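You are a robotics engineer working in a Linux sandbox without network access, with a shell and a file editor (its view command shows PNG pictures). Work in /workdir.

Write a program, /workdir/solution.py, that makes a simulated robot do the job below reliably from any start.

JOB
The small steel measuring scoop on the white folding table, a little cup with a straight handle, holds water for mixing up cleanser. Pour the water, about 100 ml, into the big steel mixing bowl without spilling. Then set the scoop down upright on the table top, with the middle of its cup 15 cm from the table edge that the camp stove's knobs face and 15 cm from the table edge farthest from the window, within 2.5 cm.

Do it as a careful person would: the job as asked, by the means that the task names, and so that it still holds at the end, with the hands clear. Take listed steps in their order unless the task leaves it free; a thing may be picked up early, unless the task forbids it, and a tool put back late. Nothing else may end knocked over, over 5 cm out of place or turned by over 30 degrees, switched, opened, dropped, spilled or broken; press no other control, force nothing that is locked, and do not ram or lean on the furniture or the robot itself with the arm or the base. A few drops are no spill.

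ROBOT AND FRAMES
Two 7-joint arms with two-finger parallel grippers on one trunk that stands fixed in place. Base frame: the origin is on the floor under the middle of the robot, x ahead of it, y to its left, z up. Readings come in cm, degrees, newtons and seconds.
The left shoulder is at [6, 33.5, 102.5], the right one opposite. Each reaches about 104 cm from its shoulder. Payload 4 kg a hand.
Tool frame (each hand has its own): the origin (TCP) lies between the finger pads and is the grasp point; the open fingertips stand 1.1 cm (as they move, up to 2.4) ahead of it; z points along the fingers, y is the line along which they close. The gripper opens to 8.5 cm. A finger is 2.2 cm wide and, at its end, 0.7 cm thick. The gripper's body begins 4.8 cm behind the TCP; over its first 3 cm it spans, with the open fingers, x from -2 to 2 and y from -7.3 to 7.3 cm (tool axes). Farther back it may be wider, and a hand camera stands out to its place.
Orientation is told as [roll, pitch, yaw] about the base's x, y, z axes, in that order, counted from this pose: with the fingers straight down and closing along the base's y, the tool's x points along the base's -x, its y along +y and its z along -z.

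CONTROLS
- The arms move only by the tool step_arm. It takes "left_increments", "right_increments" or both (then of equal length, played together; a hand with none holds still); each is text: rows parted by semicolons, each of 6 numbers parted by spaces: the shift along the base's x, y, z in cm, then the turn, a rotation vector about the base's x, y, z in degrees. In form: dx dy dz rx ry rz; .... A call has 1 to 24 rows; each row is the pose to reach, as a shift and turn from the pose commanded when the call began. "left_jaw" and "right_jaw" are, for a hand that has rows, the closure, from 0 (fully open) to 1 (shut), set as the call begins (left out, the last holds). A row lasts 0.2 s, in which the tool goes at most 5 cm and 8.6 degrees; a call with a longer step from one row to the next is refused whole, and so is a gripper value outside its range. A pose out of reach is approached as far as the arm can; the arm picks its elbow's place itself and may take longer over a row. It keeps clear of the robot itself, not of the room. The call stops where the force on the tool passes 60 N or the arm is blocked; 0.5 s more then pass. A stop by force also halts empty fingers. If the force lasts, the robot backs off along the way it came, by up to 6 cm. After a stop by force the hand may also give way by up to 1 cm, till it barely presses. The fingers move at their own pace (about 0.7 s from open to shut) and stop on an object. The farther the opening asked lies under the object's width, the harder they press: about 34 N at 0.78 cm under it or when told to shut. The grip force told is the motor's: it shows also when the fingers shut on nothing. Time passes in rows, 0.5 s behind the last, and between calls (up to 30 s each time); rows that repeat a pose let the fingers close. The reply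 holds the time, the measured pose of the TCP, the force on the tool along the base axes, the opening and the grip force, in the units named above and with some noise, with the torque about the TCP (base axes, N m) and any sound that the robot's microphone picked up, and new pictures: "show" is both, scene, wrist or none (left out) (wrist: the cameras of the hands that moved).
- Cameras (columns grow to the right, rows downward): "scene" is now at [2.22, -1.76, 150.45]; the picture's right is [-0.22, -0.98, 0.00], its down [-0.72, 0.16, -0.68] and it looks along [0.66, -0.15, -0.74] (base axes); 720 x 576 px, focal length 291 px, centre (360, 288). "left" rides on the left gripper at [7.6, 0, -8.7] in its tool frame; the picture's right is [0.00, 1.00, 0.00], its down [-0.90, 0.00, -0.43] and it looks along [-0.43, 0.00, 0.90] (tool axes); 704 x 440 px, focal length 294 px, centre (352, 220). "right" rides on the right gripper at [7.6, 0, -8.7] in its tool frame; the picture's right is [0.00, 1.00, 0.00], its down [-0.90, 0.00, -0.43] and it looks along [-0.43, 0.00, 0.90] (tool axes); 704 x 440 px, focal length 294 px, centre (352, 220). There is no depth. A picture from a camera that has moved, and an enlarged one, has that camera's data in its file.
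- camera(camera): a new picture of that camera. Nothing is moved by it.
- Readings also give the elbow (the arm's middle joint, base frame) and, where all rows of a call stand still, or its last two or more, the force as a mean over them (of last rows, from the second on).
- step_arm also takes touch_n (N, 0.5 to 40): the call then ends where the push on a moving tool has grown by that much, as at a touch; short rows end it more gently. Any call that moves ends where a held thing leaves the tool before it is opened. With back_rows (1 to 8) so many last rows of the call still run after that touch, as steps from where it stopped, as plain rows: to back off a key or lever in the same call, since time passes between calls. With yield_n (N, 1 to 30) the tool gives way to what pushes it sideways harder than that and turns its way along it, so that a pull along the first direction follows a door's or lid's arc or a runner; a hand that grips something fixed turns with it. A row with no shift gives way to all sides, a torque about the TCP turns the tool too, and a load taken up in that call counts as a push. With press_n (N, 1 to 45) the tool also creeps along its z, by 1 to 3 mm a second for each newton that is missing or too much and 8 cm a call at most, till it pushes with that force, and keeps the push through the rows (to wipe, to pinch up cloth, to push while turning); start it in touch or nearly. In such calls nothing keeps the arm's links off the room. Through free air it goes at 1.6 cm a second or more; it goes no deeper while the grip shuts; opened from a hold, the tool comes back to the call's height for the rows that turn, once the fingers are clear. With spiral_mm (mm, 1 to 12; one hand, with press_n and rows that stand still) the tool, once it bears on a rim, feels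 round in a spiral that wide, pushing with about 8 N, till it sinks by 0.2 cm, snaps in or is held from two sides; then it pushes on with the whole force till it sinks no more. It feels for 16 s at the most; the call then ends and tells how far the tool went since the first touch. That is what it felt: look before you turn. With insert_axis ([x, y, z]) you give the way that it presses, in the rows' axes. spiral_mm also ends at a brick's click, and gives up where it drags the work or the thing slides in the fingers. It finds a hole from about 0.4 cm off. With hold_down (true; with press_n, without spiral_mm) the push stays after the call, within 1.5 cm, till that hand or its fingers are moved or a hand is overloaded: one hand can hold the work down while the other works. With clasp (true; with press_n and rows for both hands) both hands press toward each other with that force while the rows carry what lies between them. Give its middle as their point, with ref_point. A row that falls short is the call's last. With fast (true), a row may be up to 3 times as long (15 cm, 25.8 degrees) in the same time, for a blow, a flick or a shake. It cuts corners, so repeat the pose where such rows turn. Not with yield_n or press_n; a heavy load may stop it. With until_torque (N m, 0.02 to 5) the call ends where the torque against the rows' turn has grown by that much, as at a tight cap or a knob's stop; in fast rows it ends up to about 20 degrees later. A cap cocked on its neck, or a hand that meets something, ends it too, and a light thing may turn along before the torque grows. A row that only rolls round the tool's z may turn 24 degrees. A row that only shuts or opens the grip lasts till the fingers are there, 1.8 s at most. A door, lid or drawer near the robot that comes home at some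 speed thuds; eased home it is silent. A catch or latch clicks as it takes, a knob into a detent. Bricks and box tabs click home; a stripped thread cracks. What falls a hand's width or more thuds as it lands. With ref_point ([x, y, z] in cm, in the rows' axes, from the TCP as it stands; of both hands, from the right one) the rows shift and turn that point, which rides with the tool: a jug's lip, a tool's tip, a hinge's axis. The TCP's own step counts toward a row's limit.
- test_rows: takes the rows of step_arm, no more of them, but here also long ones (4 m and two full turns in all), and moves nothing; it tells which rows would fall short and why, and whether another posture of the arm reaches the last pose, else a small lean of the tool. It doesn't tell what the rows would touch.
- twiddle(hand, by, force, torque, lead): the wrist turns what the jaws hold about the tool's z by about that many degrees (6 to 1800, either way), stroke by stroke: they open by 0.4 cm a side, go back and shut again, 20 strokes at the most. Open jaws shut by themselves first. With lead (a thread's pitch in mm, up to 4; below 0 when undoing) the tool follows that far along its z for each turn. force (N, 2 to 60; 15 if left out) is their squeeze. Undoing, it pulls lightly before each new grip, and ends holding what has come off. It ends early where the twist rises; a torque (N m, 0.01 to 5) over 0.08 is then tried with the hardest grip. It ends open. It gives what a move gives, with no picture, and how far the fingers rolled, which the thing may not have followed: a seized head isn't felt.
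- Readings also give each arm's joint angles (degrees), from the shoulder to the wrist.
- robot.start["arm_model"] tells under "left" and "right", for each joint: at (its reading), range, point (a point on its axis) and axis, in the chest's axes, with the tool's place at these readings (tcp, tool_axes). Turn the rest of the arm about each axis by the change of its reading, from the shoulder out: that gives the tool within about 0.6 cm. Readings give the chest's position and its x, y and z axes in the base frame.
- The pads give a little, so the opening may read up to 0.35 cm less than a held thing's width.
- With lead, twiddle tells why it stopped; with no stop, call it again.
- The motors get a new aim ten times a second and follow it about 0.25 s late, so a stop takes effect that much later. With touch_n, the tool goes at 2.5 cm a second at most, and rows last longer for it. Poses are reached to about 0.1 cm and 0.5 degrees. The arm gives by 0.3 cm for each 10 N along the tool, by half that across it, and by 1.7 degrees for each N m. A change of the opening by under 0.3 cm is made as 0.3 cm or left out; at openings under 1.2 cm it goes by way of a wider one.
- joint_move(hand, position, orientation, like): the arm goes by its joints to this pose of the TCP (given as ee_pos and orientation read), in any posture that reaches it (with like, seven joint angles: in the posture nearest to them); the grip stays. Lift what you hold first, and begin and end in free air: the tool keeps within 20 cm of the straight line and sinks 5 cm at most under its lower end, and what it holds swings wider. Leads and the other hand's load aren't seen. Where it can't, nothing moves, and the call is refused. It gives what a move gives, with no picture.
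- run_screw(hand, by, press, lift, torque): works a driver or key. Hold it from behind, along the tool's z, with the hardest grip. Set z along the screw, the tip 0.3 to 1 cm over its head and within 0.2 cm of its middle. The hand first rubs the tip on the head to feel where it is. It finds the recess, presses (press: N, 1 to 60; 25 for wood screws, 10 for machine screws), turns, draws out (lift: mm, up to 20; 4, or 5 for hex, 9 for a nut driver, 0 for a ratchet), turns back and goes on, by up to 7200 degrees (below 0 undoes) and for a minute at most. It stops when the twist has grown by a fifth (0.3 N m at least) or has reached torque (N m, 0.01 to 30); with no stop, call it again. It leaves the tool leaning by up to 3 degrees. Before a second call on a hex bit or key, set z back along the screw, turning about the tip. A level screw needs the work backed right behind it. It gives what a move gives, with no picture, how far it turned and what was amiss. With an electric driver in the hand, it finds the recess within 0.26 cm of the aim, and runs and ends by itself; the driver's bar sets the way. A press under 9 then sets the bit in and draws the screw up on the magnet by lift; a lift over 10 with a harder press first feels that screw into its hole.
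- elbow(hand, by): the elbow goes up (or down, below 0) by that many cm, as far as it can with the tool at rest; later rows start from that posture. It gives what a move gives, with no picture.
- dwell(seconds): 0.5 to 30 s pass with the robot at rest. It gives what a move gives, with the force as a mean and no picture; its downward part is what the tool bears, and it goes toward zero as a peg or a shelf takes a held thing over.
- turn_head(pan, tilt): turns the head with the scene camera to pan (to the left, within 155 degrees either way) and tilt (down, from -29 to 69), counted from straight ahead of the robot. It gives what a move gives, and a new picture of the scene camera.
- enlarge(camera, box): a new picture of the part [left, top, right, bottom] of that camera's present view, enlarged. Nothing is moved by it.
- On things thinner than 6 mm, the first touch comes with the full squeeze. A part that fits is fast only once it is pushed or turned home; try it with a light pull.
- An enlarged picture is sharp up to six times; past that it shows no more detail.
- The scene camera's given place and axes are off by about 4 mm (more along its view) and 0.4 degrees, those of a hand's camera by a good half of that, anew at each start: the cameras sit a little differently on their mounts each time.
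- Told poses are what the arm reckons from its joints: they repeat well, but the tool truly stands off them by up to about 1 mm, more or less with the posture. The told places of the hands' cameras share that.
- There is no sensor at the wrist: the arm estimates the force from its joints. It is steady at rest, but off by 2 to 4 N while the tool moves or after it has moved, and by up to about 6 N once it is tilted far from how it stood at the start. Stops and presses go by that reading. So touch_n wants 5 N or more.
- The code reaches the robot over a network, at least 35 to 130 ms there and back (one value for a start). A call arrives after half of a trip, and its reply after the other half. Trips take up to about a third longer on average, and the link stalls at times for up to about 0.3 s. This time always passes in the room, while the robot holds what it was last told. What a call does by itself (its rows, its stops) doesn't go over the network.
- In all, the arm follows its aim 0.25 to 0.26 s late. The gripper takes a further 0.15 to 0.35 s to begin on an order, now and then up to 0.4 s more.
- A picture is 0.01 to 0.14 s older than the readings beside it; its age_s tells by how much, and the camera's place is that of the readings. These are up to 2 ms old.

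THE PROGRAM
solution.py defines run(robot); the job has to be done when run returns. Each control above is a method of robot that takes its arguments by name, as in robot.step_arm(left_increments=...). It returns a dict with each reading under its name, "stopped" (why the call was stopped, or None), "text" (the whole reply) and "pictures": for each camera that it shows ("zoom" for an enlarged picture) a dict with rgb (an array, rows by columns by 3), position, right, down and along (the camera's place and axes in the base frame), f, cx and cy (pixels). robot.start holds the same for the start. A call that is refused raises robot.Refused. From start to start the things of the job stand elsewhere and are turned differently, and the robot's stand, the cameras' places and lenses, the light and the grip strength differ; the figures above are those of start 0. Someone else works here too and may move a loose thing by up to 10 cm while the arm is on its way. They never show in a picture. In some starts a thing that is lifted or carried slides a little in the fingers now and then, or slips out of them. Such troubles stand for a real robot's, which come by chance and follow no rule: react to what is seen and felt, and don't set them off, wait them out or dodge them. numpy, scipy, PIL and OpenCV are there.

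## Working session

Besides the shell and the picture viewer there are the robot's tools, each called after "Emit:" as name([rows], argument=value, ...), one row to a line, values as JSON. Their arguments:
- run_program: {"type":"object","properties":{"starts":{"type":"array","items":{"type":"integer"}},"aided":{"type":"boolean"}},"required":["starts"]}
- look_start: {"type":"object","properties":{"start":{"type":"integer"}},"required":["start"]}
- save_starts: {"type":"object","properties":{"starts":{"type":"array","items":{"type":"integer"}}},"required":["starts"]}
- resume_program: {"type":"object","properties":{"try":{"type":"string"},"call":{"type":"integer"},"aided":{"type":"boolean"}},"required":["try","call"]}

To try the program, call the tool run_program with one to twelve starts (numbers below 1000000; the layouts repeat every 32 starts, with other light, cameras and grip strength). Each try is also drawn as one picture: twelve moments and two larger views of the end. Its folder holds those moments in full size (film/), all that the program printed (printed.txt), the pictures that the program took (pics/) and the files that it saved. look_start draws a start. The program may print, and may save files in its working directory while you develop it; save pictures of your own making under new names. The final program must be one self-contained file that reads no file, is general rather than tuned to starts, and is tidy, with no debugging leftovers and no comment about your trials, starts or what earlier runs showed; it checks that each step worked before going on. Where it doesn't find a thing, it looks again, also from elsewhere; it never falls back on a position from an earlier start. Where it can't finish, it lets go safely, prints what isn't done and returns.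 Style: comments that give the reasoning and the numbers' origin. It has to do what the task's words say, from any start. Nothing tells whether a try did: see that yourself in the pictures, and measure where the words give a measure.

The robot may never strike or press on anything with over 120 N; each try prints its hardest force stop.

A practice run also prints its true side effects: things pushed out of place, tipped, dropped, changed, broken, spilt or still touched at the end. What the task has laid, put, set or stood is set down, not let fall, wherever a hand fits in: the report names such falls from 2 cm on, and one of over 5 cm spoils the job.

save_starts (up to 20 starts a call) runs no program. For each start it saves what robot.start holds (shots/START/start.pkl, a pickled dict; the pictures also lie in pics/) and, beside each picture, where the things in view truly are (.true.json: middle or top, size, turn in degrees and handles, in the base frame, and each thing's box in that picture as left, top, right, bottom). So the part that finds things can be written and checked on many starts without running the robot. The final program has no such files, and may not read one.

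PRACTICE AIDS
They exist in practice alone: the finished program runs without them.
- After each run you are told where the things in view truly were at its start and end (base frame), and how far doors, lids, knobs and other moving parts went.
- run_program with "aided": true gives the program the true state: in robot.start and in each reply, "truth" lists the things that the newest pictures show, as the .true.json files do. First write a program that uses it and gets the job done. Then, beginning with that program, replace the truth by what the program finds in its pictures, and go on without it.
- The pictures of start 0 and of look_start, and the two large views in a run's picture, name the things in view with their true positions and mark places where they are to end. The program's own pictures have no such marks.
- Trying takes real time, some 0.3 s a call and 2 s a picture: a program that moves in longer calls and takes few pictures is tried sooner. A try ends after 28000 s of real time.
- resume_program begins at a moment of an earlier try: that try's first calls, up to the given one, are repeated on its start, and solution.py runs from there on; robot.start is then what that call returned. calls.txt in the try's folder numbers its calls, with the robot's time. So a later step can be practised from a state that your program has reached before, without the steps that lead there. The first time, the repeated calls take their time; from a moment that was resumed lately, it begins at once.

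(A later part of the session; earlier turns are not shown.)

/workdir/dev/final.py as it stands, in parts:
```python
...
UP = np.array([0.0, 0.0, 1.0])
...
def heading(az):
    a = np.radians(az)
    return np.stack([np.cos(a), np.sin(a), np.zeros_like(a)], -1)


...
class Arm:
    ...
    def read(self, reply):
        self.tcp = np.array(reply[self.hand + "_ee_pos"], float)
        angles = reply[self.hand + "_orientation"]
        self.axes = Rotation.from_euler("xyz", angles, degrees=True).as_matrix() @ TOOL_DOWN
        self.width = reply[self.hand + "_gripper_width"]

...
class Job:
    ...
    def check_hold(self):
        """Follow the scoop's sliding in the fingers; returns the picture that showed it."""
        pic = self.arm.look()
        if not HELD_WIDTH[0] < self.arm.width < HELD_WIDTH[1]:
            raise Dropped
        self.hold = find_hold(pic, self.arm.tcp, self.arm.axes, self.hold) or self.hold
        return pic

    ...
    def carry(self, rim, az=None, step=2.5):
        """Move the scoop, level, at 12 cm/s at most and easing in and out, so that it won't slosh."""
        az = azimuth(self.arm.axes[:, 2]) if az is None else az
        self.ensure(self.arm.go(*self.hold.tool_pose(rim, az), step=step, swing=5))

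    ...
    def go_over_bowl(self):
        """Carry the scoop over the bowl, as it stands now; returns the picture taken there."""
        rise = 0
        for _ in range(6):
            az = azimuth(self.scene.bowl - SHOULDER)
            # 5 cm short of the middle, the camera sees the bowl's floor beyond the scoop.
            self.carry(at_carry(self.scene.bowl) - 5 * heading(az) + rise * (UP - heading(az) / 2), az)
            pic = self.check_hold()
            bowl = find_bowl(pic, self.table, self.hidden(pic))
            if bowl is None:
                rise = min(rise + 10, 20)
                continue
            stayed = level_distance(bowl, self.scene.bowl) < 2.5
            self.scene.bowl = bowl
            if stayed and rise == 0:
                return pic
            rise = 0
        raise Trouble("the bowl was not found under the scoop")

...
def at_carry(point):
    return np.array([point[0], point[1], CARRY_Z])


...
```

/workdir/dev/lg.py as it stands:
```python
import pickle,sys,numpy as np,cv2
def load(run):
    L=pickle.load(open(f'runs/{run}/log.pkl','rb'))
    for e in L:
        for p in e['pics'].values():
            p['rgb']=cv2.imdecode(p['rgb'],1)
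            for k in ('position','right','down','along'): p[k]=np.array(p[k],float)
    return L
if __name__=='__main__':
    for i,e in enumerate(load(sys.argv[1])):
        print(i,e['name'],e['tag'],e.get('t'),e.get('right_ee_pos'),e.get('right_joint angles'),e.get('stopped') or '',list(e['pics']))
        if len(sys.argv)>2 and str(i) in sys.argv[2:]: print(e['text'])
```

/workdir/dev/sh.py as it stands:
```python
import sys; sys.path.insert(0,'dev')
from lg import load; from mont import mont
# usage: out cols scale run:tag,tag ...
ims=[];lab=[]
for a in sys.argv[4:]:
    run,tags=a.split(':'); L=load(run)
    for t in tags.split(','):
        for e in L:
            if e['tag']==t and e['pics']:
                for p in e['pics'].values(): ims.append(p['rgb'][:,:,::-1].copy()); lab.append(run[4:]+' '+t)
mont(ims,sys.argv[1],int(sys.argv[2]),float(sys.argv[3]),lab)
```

Emit:
run_program(starts=[10,8,3], aided=true)

```text
start 10: the program ran to its end; ended at 91 s after 46 calls; force stops 0; side effects: none; picture: runs/008_start10/film.png
truly, at the start (base frame, cm): measuring cup middle [65.7, 1.6, 76.6], turned 135.0 degrees; steel mixing bowl middle [75.6, -24.4, 77.9], turned -45.0 degrees; glass pot lid middle [72.3, 30.9, 103.9], turned -97.0 degrees; left burner knob middle [64.8, 15.4, 78.8], turned to 0.0 degrees (shut 0.0, open 160.0); berry skin middle [45.6, -2.3, 74.2], turned -5.0 degrees; stock pot middle [72.4, 30.7, 92.0], turned -45.0 degrees; igniter button middle [71.4, 9.2, 79.2], slid to -0.0 (shut 0.0, open 0.6)
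truly, at the end (base frame, cm): measuring cup middle [41.8, 9.0, 76.6], turned -157.0 degrees; steel mixing bowl middle [75.6, -24.4, 77.9], turned -45.0 degrees; berry skin middle [45.6, -2.3, 74.2], turned -5.0 degrees; left wind shield middle [62.5, 47.3, 90.1], turned to 0.0 degrees (shut 90.0, open 0.0); igniter button middle [71.4, 9.2, 79.2], slid to -0.0 (shut 0.0, open 0.6); left burner knob middle [64.8, 15.4, 78.8], turned to 0.0 degrees (shut 0.0, open 160.0)
truly, parts that move: left burner knob turns from 0 (shut) to 160 (open) degrees: 0 at the start, 0 to 0 on the way, 0 at the end; igniter button slides from 0 (shut) to 6 (open) mm: -0 at the start, -0 to -0 on the way, -0 at the end; left wind shield turns from 90 (shut) to 0 (open) degrees: 0 at the start, 0 to 0 on the way, 0 at the end; right burner knob turns from 0 (shut) to 160 (open) degrees: 0 at the start, 0 to 0 on the way, 0 at the end; right wind shield turns from 90 (shut) to 0 (open) degrees: 0 at the start, 0 to 0 on the way, 0 at the end
The scoop stands 15.2 cm from the knobs' edge and 14.9 cm from the edge farthest from the window.
The water is in the bowl.

start 8: the program ran to its end; ended at 93 s after 47 calls; force stops 0; side effects: none; picture: runs/008_start8/film.png
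truly, at the start (base frame, cm): measuring cup middle [71.4, 9.2, 76.6], turned 135.0 degrees; steel mixing bowl middle [82.7, -24.4, 77.9], turned -45.0 degrees; berry skin middle [52.7, -2.3, 74.2], turned -5.0 degrees; glass pot lid middle [79.4, 30.9, 103.9], turned -97.0 degrees; left burner knob middle [71.8, 15.4, 78.8], turned to 0.0 degrees (shut 0.0, open 160.0); stock pot middle [79.5, 30.7, 92.0], turned -45.0 degrees; left wind shield middle [69.6, 47.3, 90.1], turned to 0.0 degrees (shut 90.0, open 0.0)
truly, at the end (base frame, cm): measuring cup middle [50.9, 14.2, 76.6], turned 118.0 degrees; steel mixing bowl middle [82.7, -24.4, 77.9], turned -45.0 degrees; berry skin middle [52.7, -2.3, 74.2], turned -5.0 degrees; igniter button middle [78.5, 9.2, 79.2], slid to -0.0 (shut 0.0, open 0.6); left burner knob middle [71.8, 15.4, 78.8], turned to 0.0 degrees (shut 0.0, open 160.0)
truly, parts that move: left burner knob turns from 0 (shut) to 160 (open) degrees: 0 at the start, 0 to 0 on the way, 0 at the end; left wind shield turns from 90 (shut) to 0 (open) degrees: 0 at the start, 0 to 0 on the way, 0 at the end; igniter button slides from 0 (shut) to 6 (open) mm: -0 at the start, -0 to -0 on the way, -0 at the end; right burner knob turns from 0 (shut) to 160 (open) degrees: 0 at the start, 0 to 0 on the way, 0 at the end; right wind shield turns from 90 (shut) to 0 (open) degrees: 0 at the start, 0 to 0 on the way, 0 at the end; stove lid turns from 0 (shut) to 90 (open) degrees: 90 at the start, 90 to 90 on the way, 90 at the end
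The scoop stands 15.3 cm from the knobs' edge and 15.0 cm from the edge farthest from the window.
The scoop was emptied over the bowl, but the water could not be seen in it.

start 3: the program ran to its end; ended at 89 s after 47 calls; force stops 0; side effects: none; picture: runs/008_start3/film.png
truly, at the start (base frame, cm): measuring cup middle [51.7, 10.5, 76.6], turned 135.0 degrees; steel mixing bowl middle [79.1, -20.8, 77.9], turned -45.0 degrees; glass pot lid middle [75.9, 34.5, 103.9], turned -97.0 degrees; berry skin middle [49.1, 1.3, 74.2], turned -5.0 degrees; left burner knob middle [68.3, 19.0, 78.8], turned to 0.0 degrees (shut 0.0, open 160.0); stock pot middle [75.9, 34.3, 92.0], turned -45.0 degrees; igniter button middle [74.9, 12.7, 79.2], slid to -0.0 (shut 0.0, open 0.6)
truly, at the end (base frame, cm): measuring cup middle [47.7, 18.3, 76.6], turned 108.0 degrees; steel mixing bowl middle [79.1, -20.8, 77.9], turned -45.0 degrees; berry skin middle [49.1, 1.3, 74.2], turned -5.0 degrees; igniter button middle [74.9, 12.7, 79.2], slid to -0.0 (shut 0.0, open 0.6); left burner knob middle [68.3, 19.0, 78.8], turned to 0.0 degrees (shut 0.0, open 160.0)
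truly, parts that move: left burner knob turns from 0 (shut) to 160 (open) degrees: 0 at the start, 0 to 0 on the way, 0 at the end; igniter button slides from 0 (shut) to 6 (open) mm: -0 at the start, -0 to -0 on the way, -0 at the end; right burner knob turns from 0 (shut) to 160 (open) degrees: 0 at the start, 0 to 0 on the way, 0 at the end; right wind shield turns from 90 (shut) to 0 (open) degrees: 0 at the start, 0 to 0 on the way, 0 at the end; left wind shield turns from 90 (shut) to 0 (open) degrees: 0 at the start, 0 to 0 on the way, 0 at the end
The scoop stands 15.2 cm from the knobs' edge and 14.8 cm from the edge farthest from the window.
The water is in the bowl.
```

```bash
cd /workdir && python3 dev/an.py 008; python3 dev/an.py 008_start8 v | cut -c1-210; python3 dev/sh.py dev/m1.png 3 0.9 008_start8:pour/go_over_bowl/check_hold,pour/check_hold
```

```text
008_start10 t 90.8 goal err 0.3 tilt 0 slide (0.2, 1) grip (60, 155) |  15.2  14.9  The water is in the bowl. 
008_start3 t 88.7 goal err 0.5 tilt 0 slide (0.2, 1) grip (55, 59) |  15.2  14.8  The water is in the bowl. 
008_start8 t 92.0 goal err 0.2 tilt 0 slide (0.3, -1) grip (40, 76) |  15.3  15.0  The scoop was emptied over the bowl, but the water could not be seen in it. 
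0 start  0.0 [ 42.5 -17.6 111. ] w 8.51 ([71.4, 9.2, 76.6], 0, 74.0) None 
1 step_a park_left_arm 5.5 [ 42.5 -17.6 111. ] w 8.51 ([71.4, 9.2, 76.6], 0, 74.0) None 
2 turn_h find_table 6.8 [ 42.5 -17.6 111. ] w 8.51 ([71.4, 9.2, 76.6], 0, 74.0) None 
3 joint_ find_table/go_overlook 13.9 [ 56.5 -13.7 110.9] w 8.51 ([71.4, 9.2, 76.6], 0, 74.0) None 
4 camera find_table 13.9 [ 56.5 -13.7 110.9] w 8.51 ([71.4, 9.2, 76.6], 0, 74.0) None 
5 joint_ survey/go_overlook 15.0 [ 59.  -13.  110.9] w 8.51 ([71.4, 9.2, 76.6], 0, 74.0) None 
6 camera survey 15.0 [ 59.  -13.  110.9] w 8.51 ([71.4, 9.2, 76.6], 0, 74.0) None 
7 enlarg survey 15.0 [ 59.  -13.  110.9] w 8.51 ([71.4, 9.2, 76.6], 0, 74.0) None 
8 test_r pick_up/slide_in 15.0 [ 59.  -13.  110.9] w 8.51 ([71.4, 9.2, 76.6], 0, 74.0) None 
9 step_a pick_up/slide_in 19.2 [71.1  0.1 88.5] w 8.51 ([71.4, 9.2, 76.6], 0, 74.0) None 
10 camera pick_up/slide_in 19.2 [71.1  0.1 88.5] w 8.51 ([71.4, 9.2, 76.6], 0, 74.0) None 
11 step_a pick_up/slide_in 21.7 [72.   2.4 80.2] w 8.51 ([71.4, 9.2, 76.6], 0, 74.0) None 
12 camera pick_up/slide_in 21.7 [72.   2.4 80.2] w 8.51 ([71.4, 9.2, 76.6], 0, 74.0) None 
13 step_a pick_up/slide_in 22.9 [72.4  2.5 80.2] w 8.51 ([71.4, 9.2, 76.6], 0, 74.0) None 
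14 step_a pick_up/slide_in 26.3 [74.6  6.2 76.7] w 8.51 ([71.4, 9.2, 76.6], 0, 74.0) None 
15 camera pick_up/slide_in 26.3 [74.6  6.2 76.7] w 8.51 ([71.4, 9.2, 76.6], 0, 74.0) None 
16 step_a pick_up 28.1 [74.5  6.2 76.8] w 7.65 ([71.5, 9.2, 76.6], 0, 74.0) ([2.1, 0.1, -1.4], 40) 
17 camera pick_up/check_hold 28.1 [74.5  6.2 76.8] w 7.65 ([71.5, 9.2, 76.6], 0, 74.0) ([2.1, 0.1, -1.4], 40) 
18 step_a pick_up/carry 30.1 [74.5  6.2 78.2] w 7.65 ([71.5, 9.1, 78.1], 1, 75.4) ([2.2, 0.1, -2.0], 41) 
19 camera pick_up/check_hold 30.1 [74.5  6.2 78.2] w 7.65 ([71.5, 9.1, 78.0], 1, 75.4) ([2.2, 0.1, -2.0], 41) 
20 step_a pick_up/carry 33.4 [74.5  6.2 88.1] w 7.65 ([71.5, 9.2, 87.9], 1, 85.2) ([2.1, 0.1, -1.9], 41) 
21 step_a pour/go_over_bowl/carry 38.2 [ 78.4 -25.   88. ] w 7.65 ([79.1, -21.0, 87.9], 1, 85.2) ([2.1, 0.1, -1.9], 41) 
22 camera pour/go_over_bowl/check_hold 38.2 [ 78.4 -25.   88. ] w 7.65 ([79.1, -21.0, 87.9], 1, 85.2) ([2.1, 0.1, -1.9], 41) 
23 test_r pour/plan_pour 38.2 [ 78.4 -25.   88. ] w 7.65 ([79.1, -21.0, 87.9], 1, 85.2) ([2.2, 0.1, -2.3], 44) 
24 step_a pour 40.3 [ 79.1 -22.2  85.8] w 7.65 ([79.7, -18.1, 85.6], 4, 82.6) ([2.2, 0.1, -2.3], 44) 
25 step_a pour 45.7 [ 80.3 -20.1  87.6] w 7.65 ([83.1, -17.4, 89.0], 48, 81.8) ([2.2, 0.1, -2.3], 44) 
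26 step_a pour 51.0 [ 82.4 -21.   88.4] w 7.65 ([86.1, -20.9, 90.4], 84, 82.7) ([2.2, 0.1, -2.3], 44) 
27 step_a pour 55.2 [ 82.8 -23.2  90.4] w 7.65 ([86.0, -25.2, 92.3], 111, 84.3) ([2.2, 0.1, -2.3], 44) 
28 dwell pour 57.2 [ 82.8 -23.2  90.4] w 7.65 ([86.0, -25.2, 92.3], 112, 84.3) ([2.2, 0.1, -2.3], 44) 
29 camera pour/check_hold 57.2 [ 82.8 -23.2  90.4] w 7.65 ([86.0, -25.2, 92.3], 112, 84.3) ([2.2, 0.1, -2.3], 44) 
30 step_a pour 58.6 [ 82.8 -23.1  90.3] w 7.65 ([86.0, -25.1, 92.3], 111, 84.3) ([2.1, 0.1, -1.9], 41) 
31 step_a pour 64.0 [ 79.9 -20.1  87.6] w 7.65 ([82.6, -17.1, 88.7], 42, 82.0) ([2.1, 0.1, -1.9], 41) 
32 step_a pour 66.7 [ 79.  -22.2  85.8] w 7.65 ([79.6, -18.2, 85.5], 4, 82.6) ([2.1, 0.1, -1.9], 41) 
33 step_a pour 68.2 [ 78.5 -25.1  88. ] w 7.65 ([79.2, -21.0, 87.9], 1, 85.2) ([2.1, 0.1, -1.9], 41) 
34 camera pour/check_hold 68.2 [ 78.5 -25.1  88. ] w 7.65 ([79.2, -21.0, 87.9], 1, 85.2) ([2.1, 0.1, -1.9], 41) 
35 step_a set_down/carry 73.4 [52.7 10.5 88.2] w 7.65 ([50.7, 14.2, 87.9], 2, 85.1) ([2.1, 0.1, -1.9], 42) 
36 camera set_down/check_hold 73.4 [52.7 10.5 88.2] w 7.65 ([50.7, 14.2, 87.9], 2, 85.1) ([2.1, 0.1, -1.9], 42) 
37 step_a set_down/carry 75.8 [52.7 10.7 80.4] w 7.65 ([50.7, 14.3, 80.3], 1, 77.6) ([2.0, 0.1, -1.8], 41) 
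38 camera set_down/check_hold 75.8 [52.7 10.7 80.4] w 7.65 ([50.7, 14.3, 80.3], 1, 77.6) ([2.0, 0.1, -1.8], 41) 
39 step_a set_down/carry 77.3 [52.7 10.6 77.9] w 7.65 ([50.8, 14.2, 77.7], 1, 75.0) ([2.1, 0.1, -1.9], 41) 
40 step_a set_down/lower_and_release 80.0 [52.8 10.6 76.8] w 7.65 ([50.9, 14.2, 76.6], 0, 74.0) ([2.1, 0.1, -1.9], 41) stopped in row 11 (right hand)
41 step_a set_down/lower_and_release 81.4 [52.8 10.6 76.8] w 8.51 ([50.9, 14.2, 76.6], 0, 74.0) ([2.1, 0.1, -1.9], 41) 
42 step_a set_down/lower_and_release/back_out 84.1 [47.9  5.9 82.7] w 8.51 ([50.9, 14.2, 76.6], 0, 74.0) None 
43 step_a survey/go_overlook 87.0 [47.9  5.9 98.9] w 8.51 ([50.9, 14.2, 76.6], 0, 74.0) None 
44 joint_ survey/go_overlook 92.0 [ 54.7  -8.8 110.8] w 8.51 ([50.9, 14.2, 76.6], 0, 74.0) None 
45 camera survey 92.0 [ 54.7  -8.8 110.8] w 8.51 ([50.9, 14.2, 76.6], 0, 74.0) None 
46 enlarg survey 92.0 [ 54.7  -8.8 110.8] w 8.51 ([50.9, 14.2, 76.6], 0, 74.0) None 
47 enlarg survey 92.0 [ 54.7  -8.8 110.8] w 8.51 ([50.9, 14.2, 76.6], 0, 74.0) None 
008_start8 t 92.0 goal err 0.2 tilt 0 slide (0.3, -1) grip (40, 76) |  15.3  15.0  The scoop was emptied over the bowl, but the water could not be seen in it. 
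```

View /workdir/dev/m1.png

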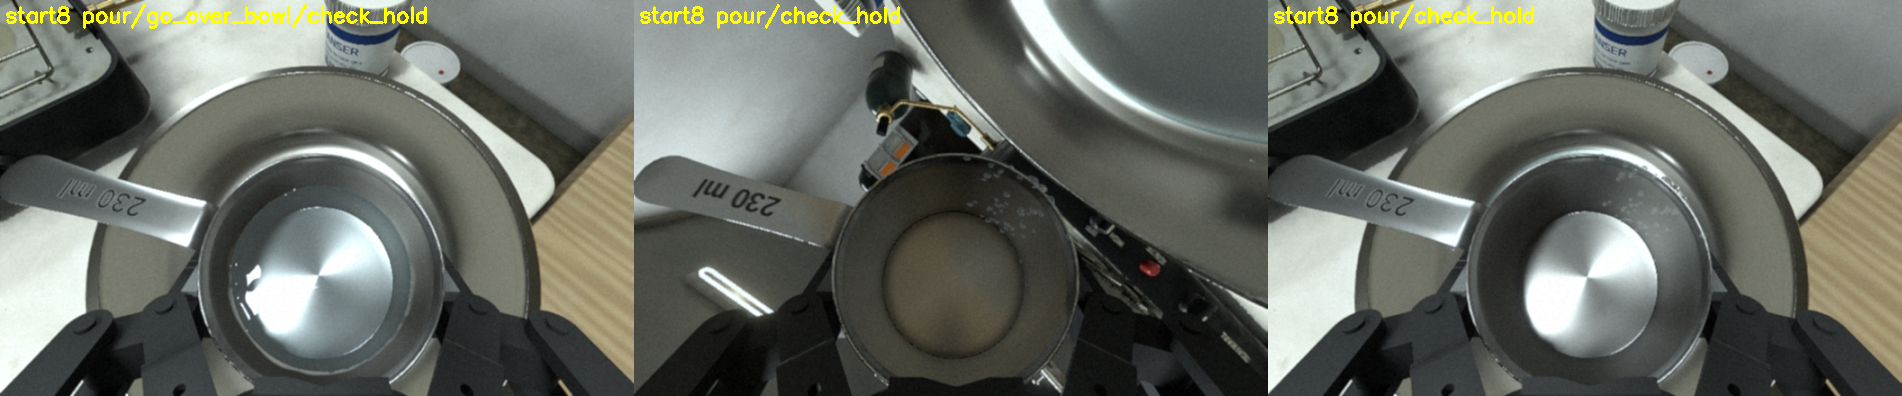

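```bash
cd /workdir && python3 - <<'EOF'
s=open('dev/final.py').read()
old=s[s.index("            # 5 cm short of the middle, the camera"):s.index("            pic = self.check_hold()\n            bowl = find_bowl")]
new='''            # Short of the middle by so much that the camera sees the bowl's floor beyond the scoop.
            short = np.interp(self.hold.dip, [40, 55, 70], [14, 8, 4]) + rise / 2
            self.carry(at_carry(self.scene.bowl) - short * heading(az) + rise * UP, az)
'''
s=s.replace(old,new)
open('dev/final.py','w').write(s)
EOF
cat dev/final.py dev/wrap.py > solution.py
```

```text
(no output)
```

Emit:
run_program(starts=[4,5,6,9,11,12,13,15,16,17,18,19], aided=true)

```text
start 4: the program ran to its end; ended at 180 s after 101 calls; force stops 0; side effects: measuring cup tipped; spilled 16 ml or g; something was spilt; picture: runs/009_start4/film.png
truly, at the start (base frame, cm): measuring cup middle [47.7, 4.8, 76.6], turned 135.0 degrees; steel mixing bowl middle [70.4, -19.7, 77.9], turned -141.0 degrees; glass pot lid middle [72.3, 30.9, 103.9], turned -97.0 degrees; left burner knob middle [64.8, 15.4, 78.8], turned to 0.0 degrees (shut 0.0, open 160.0); stock pot middle [72.4, 30.7, 92.0], turned -45.0 degrees; berry skin middle [45.6, -2.3, 74.2], turned -5.0 degrees; left wind shield middle [62.5, 47.4, 90.1], turned to 0.0 degrees (shut 90.0, open 0.0); igniter button middle [71.4, 9.2, 79.2], slid to -0.0 (shut 0.0, open 0.6); stove grate middle [79.4, 23.8, 81.4], turned -45.0 degrees
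truly, at the end (base frame, cm): measuring cup middle [55.2, 15.4, 76.7], turned 81.0 degrees; steel mixing bowl middle [70.4, -19.7, 77.9], turned -141.0 degrees; berry skin middle [45.6, -2.3, 74.2], turned -5.0 degrees; berry skin middle [43.0, -3.4, 74.0], turned -4.0 degrees; left wind shield middle [62.5, 47.4, 90.1], turned to 0.0 degrees (shut 90.0, open 0.0); igniter button middle [71.4, 9.2, 79.2], slid to -0.0 (shut 0.0, open 0.6); left burner knob middle [64.8, 15.4, 78.8], turned to 0.0 degrees (shut 0.0, open 160.0)
truly, parts that move: left burner knob turns from 0 (shut) to 160 (open) degrees: 0 at the start, 0 to 0 on the way, 0 at the end; left wind shield turns from 90 (shut) to 0 (open) degrees: 0 at the start, 0 to 0 on the way, 0 at the end; igniter button slides from 0 (shut) to 6 (open) mm: -0 at the start, -0 to -0 on the way, -0 at the end; right burner knob turns from 0 (shut) to 160 (open) degrees: 0 at the start, 0 to 0 on the way, 0 at the end; right wind shield turns from 90 (shut) to 0 (open) degrees: 0 at the start, 0 to 0 on the way, 0 at the end
Stopped: no upright scoop was found
The water is in the bowl.
Not done: the scoop was not seen standing on its spot.

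start 5: the program ran to its end; ended at 91 s after 46 calls; force stops 0; side effects: none; picture: runs/009_start5/film.png
truly, at the start (base frame, cm): measuring cup middle [42.0, 11.0, 76.6], turned 135.0 degrees; steel mixing bowl middle [71.5, -12.9, 77.9], turned -42.0 degrees; glass pot lid middle [75.9, 34.5, 103.9], turned -97.0 degrees; stock pot middle [75.9, 34.3, 92.0], turned -45.0 degrees; left wind shield middle [66.0, 50.9, 90.1], turned to 0.0 degrees (shut 90.0, open 0.0); left burner knob middle [68.3, 19.0, 78.8], turned to 0.0 degrees (shut 0.0, open 160.0); berry skin middle [49.1, 1.3, 74.2], turned -5.0 degrees; igniter button middle [74.9, 12.7, 79.2], slid to -0.0 (shut 0.0, open 0.6); stove grate middle [82.9, 27.4, 81.4], turned -45.0 degrees; camp stove middle [83.3, 26.8, 78.6], turned -45.0 degrees
truly, at the end (base frame, cm): measuring cup middle [47.9, 18.4, 76.6], turned 102.0 degrees; steel mixing bowl middle [71.5, -12.9, 77.9], turned -42.0 degrees; berry skin middle [49.1, 1.3, 74.2], turned -5.0 degrees; berry skin middle [46.6, 0.1, 74.0], turned -4.0 degrees; igniter button middle [74.9, 12.7, 79.2], slid to -0.0 (shut 0.0, open 0.6); left burner knob middle [68.3, 19.0, 78.8], turned to 0.0 degrees (shut 0.0, open 160.0)
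truly, parts that move: left wind shield turns from 90 (shut) to 0 (open) degrees: 0 at the start, 0 to 0 on the way, 0 at the end; left burner knob turns from 0 (shut) to 160 (open) degrees: 0 at the start, 0 to 0 on the way, 0 at the end; igniter button slides from 0 (shut) to 6 (open) mm: -0 at the start, -0 to -0 on the way, -0 at the end; right burner knob turns from 0 (shut) to 160 (open) degrees: 0 at the start, 0 to 0 on the way, 0 at the end; right wind shield turns from 90 (shut) to 0 (open) degrees: 0 at the start, 0 to 0 on the way, 0 at the end
The scoop stands 14.9 cm from the knobs' edge and 14.7 cm from the edge farthest from the window.
The water is in the bowl.

start 6: the program ran to its end; ended at 90 s after 46 calls; force stops 0; side effects: none; picture: runs/009_start6/film.png
truly, at the start (base frame, cm): measuring cup middle [57.8, -5.5, 76.6], turned 135.0 degrees; steel mixing bowl middle [78.1, -24.1, 77.9], turned -38.0 degrees; glass pot lid middle [75.9, 27.4, 103.9], turned -97.0 degrees; left burner knob middle [68.3, 11.9, 78.8], turned to 0.0 degrees (shut 0.0, open 160.0); stock pot middle [75.9, 27.2, 92.0], turned -45.0 degrees; left wind shield middle [66.0, 43.8, 90.1], turned to 0.0 degrees (shut 90.0, open 0.0); berry skin middle [49.1, -5.8, 74.2], turned -5.0 degrees
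truly, at the end (base frame, cm): measuring cup middle [46.2, 7.3, 76.6], turned 162.0 degrees; steel mixing bowl middle [78.1, -24.1, 77.9], turned -38.0 degrees; berry skin middle [49.1, -5.8, 74.2], turned -5.0 degrees; igniter button middle [74.9, 5.7, 79.2], slid to -0.0 (shut 0.0, open 0.6); left burner knob middle [68.3, 11.9, 78.8], turned to 0.0 degrees (shut 0.0, open 160.0)
truly, parts that move: left burner knob turns from 0 (shut) to 160 (open) degrees: 0 at the start, 0 to 0 on the way, 0 at the end; left wind shield turns from 90 (shut) to 0 (open) degrees: 0 at the start, 0 to 0 on the way, 0 at the end; igniter button slides from 0 (shut) to 6 (open) mm: -0 at the start, -0 to -0 on the way, -0 at the end; right burner knob turns from 0 (shut) to 160 (open) degrees: 0 at the start, 0 to 0 on the way, 0 at the end; right wind shield turns from 90 (shut) to 0 (open) degrees: 0 at the start, 0 to 0 on the way, 0 at the end
The scoop stands 15.1 cm from the knobs' edge and 16.3 cm from the edge farthest from the window.
The water is in the bowl.

start 9: the program ran to its end; ended at 90 s after 47 calls; force stops 0; side effects: none; picture: runs/009_start9/film.png
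truly, at the start (base frame, cm): measuring cup middle [55.5, -5.4, 76.6], turned 135.0 degrees; steel mixing bowl middle [77.0, -21.5, 77.9], turned -44.0 degrees; glass pot lid middle [72.3, 30.9, 103.9], turned -97.0 degrees; berry skin middle [45.6, -2.3, 74.2], turned -5.0 degrees; stock pot middle [72.4, 30.7, 92.0], turned -45.0 degrees; left burner knob middle [64.8, 15.4, 78.8], turned to 0.0 degrees (shut 0.0, open 160.0); left wind shield middle [62.5, 47.4, 90.1], turned to 0.0 degrees (shut 90.0, open 0.0); igniter button middle [71.4, 9.2, 79.2], slid to -0.0 (shut 0.0, open 0.6)
truly, at the end (base frame, cm): measuring cup middle [42.0, 8.6, 76.6], turned -158.0 degrees; steel mixing bowl middle [77.0, -21.5, 77.9], turned -44.0 degrees; berry skin middle [45.6, -2.3, 74.2], turned -5.0 degrees; left wind shield middle [62.5, 47.4, 90.1], turned to 0.0 degrees (shut 90.0, open 0.0); igniter button middle [71.4, 9.2, 79.2], slid to -0.0 (shut 0.0, open 0.6); left burner knob middle [64.8, 15.4, 78.8], turned to 0.0 degrees (shut 0.0, open 160.0)
truly, parts that move: left burner knob turns from 0 (shut) to 160 (open) degrees: 0 at the start, 0 to 0 on the way, 0 at the end; left wind shield turns from 90 (shut) to 0 (open) degrees: 0 at the start, 0 to 0 on the way, 0 at the end; igniter button slides from 0 (shut) to 6 (open) mm: -0 at the start, -0 to -0 on the way, -0 at the end; right burner knob turns from 0 (shut) to 160 (open) degrees: 0 at the start, 0 to 0 on the way, 0 at the end; right wind shield turns from 90 (shut) to 0 (open) degrees: 0 at the start, 0 to 0 on the way, 0 at the end
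The scoop stands 15.0 cm from the knobs' edge and 15.2 cm from the edge farthest from the window.
The water is in the bowl.

start 11: the program ran to its end; ended at 94 s after 46 calls; force stops 0; side effects: none; picture: runs/009_start11/film.png
truly, at the start (base frame, cm): measuring cup middle [52.4, 12.6, 76.6], turned 135.0 degrees; steel mixing bowl middle [75.5, -17.2, 77.9], turned -50.0 degrees; berry skin middle [49.1, 1.3, 74.2], turned -5.0 degrees; glass pot lid middle [75.9, 34.5, 103.9], turned -97.0 degrees; left burner knob middle [68.3, 19.0, 78.8], turned to 0.0 degrees (shut 0.0, open 160.0); stock pot middle [75.9, 34.3, 92.0], turned -45.0 degrees
truly, at the end (base frame, cm): measuring cup middle [48.0, 18.0, 76.6], turned 108.0 degrees; steel mixing bowl middle [75.5, -17.2, 77.9], turned -50.0 degrees; berry skin middle [49.1, 1.3, 74.2], turned -5.0 degrees; igniter button middle [74.9, 12.7, 79.2], slid to -0.0 (shut 0.0, open 0.6); left burner knob middle [68.3, 19.0, 78.8], turned to 0.0 degrees (shut 0.0, open 160.0)
truly, parts that move: left burner knob turns from 0 (shut) to 160 (open) degrees: 0 at the start, 0 to 0 on the way, 0 at the end; igniter button slides from 0 (shut) to 6 (open) mm: -0 at the start, -0 to -0 on the way, -0 at the end; right burner knob turns from 0 (shut) to 160 (open) degrees: 0 at the start, 0 to 0 on the way, 0 at the end; left wind shield turns from 90 (shut) to 0 (open) degrees: 0 at the start, 0 to 0 on the way, 0 at the end; right wind shield turns from 90 (shut) to 0 (open) degrees: 0 at the start, 0 to 0 on the way, 0 at the end
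The scoop stands 15.0 cm from the knobs' edge and 15.0 cm from the edge farthest from the window.
The water is in the bowl.

start 12: the program ran to its end; ended at 88 s after 47 calls; force stops 0; side effects: none; picture: runs/009_start12/film.png
truly, at the start (base frame, cm): measuring cup middle [70.7, 2.0, 76.6], turned 135.0 degrees; steel mixing bowl middle [86.2, -20.9, 77.9], turned -45.0 degrees; glass pot lid middle [82.9, 34.4, 103.9], turned -97.0 degrees; left burner knob middle [75.4, 18.9, 78.8], turned to 0.0 degrees (shut 0.0, open 160.0); left wind shield middle [73.1, 50.9, 90.1], turned to 0.0 degrees (shut 90.0, open 0.0); stock pot middle [83.0, 34.3, 92.0], turned -45.0 degrees; berry skin middle [56.2, 1.3, 74.2], turned -5.0 degrees
truly, at the end (base frame, cm): measuring cup middle [52.3, 12.8, 76.6], turned -162.0 degrees; steel mixing bowl middle [86.2, -20.9, 77.9], turned -45.0 degrees; berry skin middle [56.2, 1.3, 74.2], turned -5.0 degrees; igniter button middle [82.0, 12.7, 79.2], slid to -0.0 (shut 0.0, open 0.6); left burner knob middle [75.4, 18.9, 78.8], turned to 0.0 degrees (shut 0.0, open 160.0)
truly, parts that move: left burner knob turns from 0 (shut) to 160 (open) degrees: 0 at the start, 0 to 0 on the way, 0 at the end; left wind shield turns from 90 (shut) to 0 (open) degrees: 0 at the start, 0 to 0 on the way, 0 at the end; igniter button slides from 0 (shut) to 6 (open) mm: -0 at the start, -0 to -0 on the way, -0 at the end; right burner knob turns from 0 (shut) to 160 (open) degrees: 0 at the start, 0 to 0 on the way, 0 at the end; right wind shield turns from 90 (shut) to 0 (open) degrees: 0 at the start, 0 to 0 on the way, 0 at the end
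The scoop stands 15.2 cm from the knobs' edge and 15.0 cm from the edge farthest from the window.
The water is in the bowl.

start 13: the program ran to its end; ended at 128 s after 73 calls; force stops 0; side effects: none; picture: runs/009_start13/film.png
truly, at the start (base frame, cm): measuring cup middle [58.8, -0.4, 76.6], turned 135.0 degrees; steel mixing bowl middle [79.1, -13.8, 77.9], turned -45.0 degrees; berry skin middle [49.1, 8.3, 74.2], turned -5.0 degrees; glass pot lid middle [75.9, 41.5, 103.9], turned -97.0 degrees; left burner knob middle [68.3, 26.0, 78.8], turned to 0.0 degrees (shut 0.0, open 160.0)
truly, at the end (base frame, cm): measuring cup middle [58.8, -0.4, 76.6], turned 135.0 degrees; steel mixing bowl middle [79.1, -13.8, 77.9], turned -45.0 degrees; berry skin middle [49.1, 8.3, 74.2], turned -5.0 degrees; igniter button middle [74.9, 19.8, 79.2], slid to -0.0 (shut 0.0, open 0.6); left burner knob middle [68.3, 26.0, 78.8], turned to 0.0 degrees (shut 0.0, open 160.0)
truly, parts that move: left burner knob turns from 0 (shut) to 160 (open) degrees: 0 at the start, 0 to 0 on the way, 0 at the end; igniter button slides from 0 (shut) to 6 (open) mm: -0 at the start, -0 to -0 on the way, -0 at the end; right burner knob turns from 0 (shut) to 160 (open) degrees: 0 at the start, 0 to 0 on the way, 0 at the end
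Stopped: the fingers could not be brought round the scoop
Not done: the scoop has not been emptied into the bowl.
Not done: the scoop was not seen standing on its spot.

start 15: the program ran to its end; ended at 90 s after 47 calls; force stops 0; side effects: none; picture: runs/009_start15/film.png
truly, at the start (base frame, cm): measuring cup middle [70.6, 1.7, 76.6], turned 135.0 degrees; steel mixing bowl middle [86.2, -20.8, 77.9], turned -45.0 degrees; berry skin middle [56.2, 1.3, 74.2], turned -5.0 degrees; left burner knob middle [75.4, 19.0, 78.8], turned to 0.0 degrees (shut 0.0, open 160.0); glass pot lid middle [82.9, 34.5, 103.9], turned -97.0 degrees
truly, at the end (base frame, cm): measuring cup middle [52.1, 12.7, 76.6], turned -162.0 degrees; steel mixing bowl middle [86.2, -20.8, 77.9], turned -45.0 degrees; berry skin middle [56.2, 1.3, 74.2], turned -5.0 degrees; igniter button middle [82.0, 12.7, 79.2], slid to -0.0 (shut 0.0, open 0.6); left burner knob middle [75.4, 19.0, 78.8], turned to 0.0 degrees (shut 0.0, open 160.0)
truly, parts that move: left burner knob turns from 0 (shut) to 160 (open) degrees: 0 at the start, 0 to 0 on the way, 0 at the end; igniter button slides from 0 (shut) to 6 (open) mm: -0 at the start, -0 to -0 on the way, -0 at the end; right burner knob turns from 0 (shut) to 160 (open) degrees: 0 at the start, 0 to 0 on the way, 0 at the end; right wind shield turns from 90 (shut) to 0 (open) degrees: 0 at the start, 0 to 0 on the way, 0 at the end; left wind shield turns from 90 (shut) to 0 (open) degrees: 0 at the start, 0 to 0 on the way, 0 at the end
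The scoop stands 15.0 cm from the knobs' edge and 14.9 cm from the edge farthest from the window.
The water is in the bowl.

start 16: the program ran to its end; ended at 93 s after 47 calls; force stops 0; side effects: none; picture: runs/009_start16/film.png
truly, at the start (base frame, cm): measuring cup middle [56.7, 0.6, 76.6], turned 135.0 degrees; steel mixing bowl middle [79.1, -20.8, 77.9], turned -45.0 degrees; berry skin middle [49.1, 1.3, 74.2], turned -5.0 degrees; glass pot lid middle [75.9, 34.5, 103.9], turned -97.0 degrees; left burner knob middle [68.3, 19.0, 78.8], turned to 0.0 degrees (shut 0.0, open 160.0); stock pot middle [75.9, 34.3, 92.0], turned -45.0 degrees; igniter button middle [74.9, 12.7, 79.2], slid to -0.0 (shut 0.0, open 0.6)
truly, at the end (base frame, cm): measuring cup middle [48.5, 18.1, 76.6], turned 99.0 degrees; steel mixing bowl middle [79.1, -20.8, 77.9], turned -45.0 degrees; berry skin middle [49.1, 1.3, 74.2], turned -5.0 degrees; berry skin middle [46.6, 0.1, 74.0], turned -4.0 degrees; igniter button middle [74.9, 12.7, 79.2], slid to -0.0 (shut 0.0, open 0.6); left burner knob middle [68.3, 19.0, 78.8], turned to 0.0 degrees (shut 0.0, open 160.0)
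truly, parts that move: left burner knob turns from 0 (shut) to 160 (open) degrees: 0 at the start, 0 to 0 on the way, 0 at the end; igniter button slides from 0 (shut) to 6 (open) mm: -0 at the start, -0 to -0 on the way, -0 at the end; right burner knob turns from 0 (shut) to 160 (open) degrees: 0 at the start, 0 to 0 on the way, 0 at the end; right wind shield turns from 90 (shut) to 0 (open) degrees: 0 at the start, 0 to 0 on the way, 0 at the end; left wind shield turns from 90 (shut) to 0 (open) degrees: 0 at the start, 0 to 0 on the way, 0 at the end
The scoop stands 15.0 cm from the knobs' edge and 15.0 cm from the edge farthest from the window.
The water is in the bowl.

start 17: the program ran to its end; ended at 96 s after 48 calls; force stops 0; side effects: none; picture: runs/009_start17/film.png
truly, at the start (base frame, cm): measuring cup middle [56.8, 13.4, 76.6], turned 135.0 degrees; steel mixing bowl middle [75.6, -24.4, 77.9], turned -45.0 degrees; glass pot lid middle [72.3, 30.9, 103.9], turned -97.0 degrees; stock pot middle [72.4, 30.7, 92.0], turned -45.0 degrees; left burner knob middle [64.8, 15.4, 78.8], turned to 0.0 degrees (shut 0.0, open 160.0); berry skin middle [45.6, -2.3, 74.2], turned -5.0 degrees; left wind shield middle [62.5, 47.4, 90.1], turned to 0.0 degrees (shut 90.0, open 0.0); igniter button middle [71.4, 9.2, 79.2], slid to -0.0 (shut 0.0, open 0.6)
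truly, at the end (base frame, cm): measuring cup middle [44.6, 14.7, 76.6], turned 102.0 degrees; steel mixing bowl middle [75.6, -24.4, 77.9], turned -45.0 degrees; berry skin middle [45.6, -2.3, 74.2], turned -5.0 degrees; left wind shield middle [62.5, 47.4, 90.1], turned to 0.0 degrees (shut 90.0, open 0.0); igniter button middle [71.4, 9.2, 79.2], slid to -0.0 (shut 0.0, open 0.6); left burner knob middle [64.8, 15.4, 78.8], turned to 0.0 degrees (shut 0.0, open 160.0)
truly, parts that move: left burner knob turns from 0 (shut) to 160 (open) degrees: 0 at the start, 0 to 0 on the way, 0 at the end; left wind shield turns from 90 (shut) to 0 (open) degrees: 0 at the start, 0 to 0 on the way, 0 at the end; igniter button slides from 0 (shut) to 6 (open) mm: -0 at the start, -0 to -0 on the way, -0 at the end; right burner knob turns from 0 (shut) to 160 (open) degrees: 0 at the start, 0 to 0 on the way, 0 at the end; right wind shield turns from 90 (shut) to 0 (open) degrees: 0 at the start, 0 to 0 on the way, 0 at the end; stove lid turns from 0 (shut) to 90 (open) degrees: 90 at the start, 90 to 90 on the way, 90 at the end
The scoop stands 15.0 cm from the knobs' edge and 14.9 cm from the edge farthest from the window.
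The water is in the bowl.

start 18: the program ran to its end; ended at 91 s after 47 calls; force stops 0; side effects: none; picture: runs/009_start18/film.png
truly, at the start (base frame, cm): measuring cup middle [45.7, 12.7, 76.6], turned 135.0 degrees; steel mixing bowl middle [81.3, -15.7, 77.9], turned -55.0 degrees
truly, at the end (base frame, cm): measuring cup middle [56.0, 18.1, 76.6], turned 97.0 degrees; steel mixing bowl middle [81.3, -15.7, 77.9], turned -55.0 degrees; berry skin middle [56.2, 1.3, 74.2], turned -5.0 degrees; igniter button middle [82.0, 12.7, 79.2], slid to -0.0 (shut 0.0, open 0.6); left burner knob middle [75.4, 19.0, 78.8], turned to 0.0 degrees (shut 0.0, open 160.0); right burner knob middle [88.2, 6.2, 78.8], turned to 0.0 degrees (shut 0.0, open 160.0)
truly, parts that move: igniter button slides from 0 (shut) to 6 (open) mm: -0 at the start, -0 to -0 on the way, -0 at the end; right burner knob turns from 0 (shut) to 160 (open) degrees: 0 at the start, 0 to 0 on the way, 0 at the end; left burner knob turns from 0 (shut) to 160 (open) degrees: 0 at the start, 0 to 0 on the way, 0 at the end; right wind shield turns from 90 (shut) to 0 (open) degrees: 0 at the start, 0 to 0 on the way, 0 at the end; left wind shield turns from 90 (shut) to 0 (open) degrees: 0 at the start, 0 to 0 on the way, 0 at the end
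The scoop stands 15.1 cm from the knobs' edge and 15.1 cm from the edge farthest from the window.
The water is in the bowl.

start 19: the program ran to its end; ended at 93 s after 47 calls; force stops 0; side effects: none; picture: runs/009_start19/film.png
truly, at the start (base frame, cm): measuring cup middle [57.0, 10.7, 76.6], turned 135.0 degrees; steel mixing bowl middle [79.1, -20.8, 77.9], turned -45.0 degrees; berry skin middle [49.1, 1.3, 74.2], turned -5.0 degrees; glass pot lid middle [75.9, 34.5, 103.9], turned -97.0 degrees; left burner knob middle [68.3, 19.0, 78.8], turned to 0.0 degrees (shut 0.0, open 160.0); stock pot middle [75.9, 34.3, 92.0], turned -45.0 degrees; igniter button middle [74.9, 12.7, 79.2], slid to -0.0 (shut 0.0, open 0.6)
truly, at the end (base frame, cm): measuring cup middle [47.7, 18.6, 76.6], turned 102.0 degrees; steel mixing bowl middle [79.1, -20.8, 77.9], turned -45.0 degrees; berry skin middle [49.1, 1.3, 74.2], turned -5.0 degrees; igniter button middle [74.9, 12.7, 79.2], slid to -0.0 (shut 0.0, open 0.6); left burner knob middle [68.3, 19.0, 78.8], turned to 0.0 degrees (shut 0.0, open 160.0)
truly, parts that move: left burner knob turns from 0 (shut) to 160 (open) degrees: 0 at the start, 0 to 0 on the way, 0 at the end; igniter button slides from 0 (shut) to 6 (open) mm: -0 at the start, -0 to -0 on the way, -0 at the end; right burner knob turns from 0 (shut) to 160 (open) degrees: 0 at the start, 0 to 0 on the way, 0 at the end; left wind shield turns from 90 (shut) to 0 (open) degrees: 0 at the start, 0 to 0 on the way, 0 at the end; right wind shield turns from 90 (shut) to 0 (open) degrees: 0 at the start, 0 to 0 on the way, 0 at the end
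The scoop stands 15.1 cm from the knobs' edge and 14.5 cm from the edge farthest from the window.
The water is in the bowl.
```

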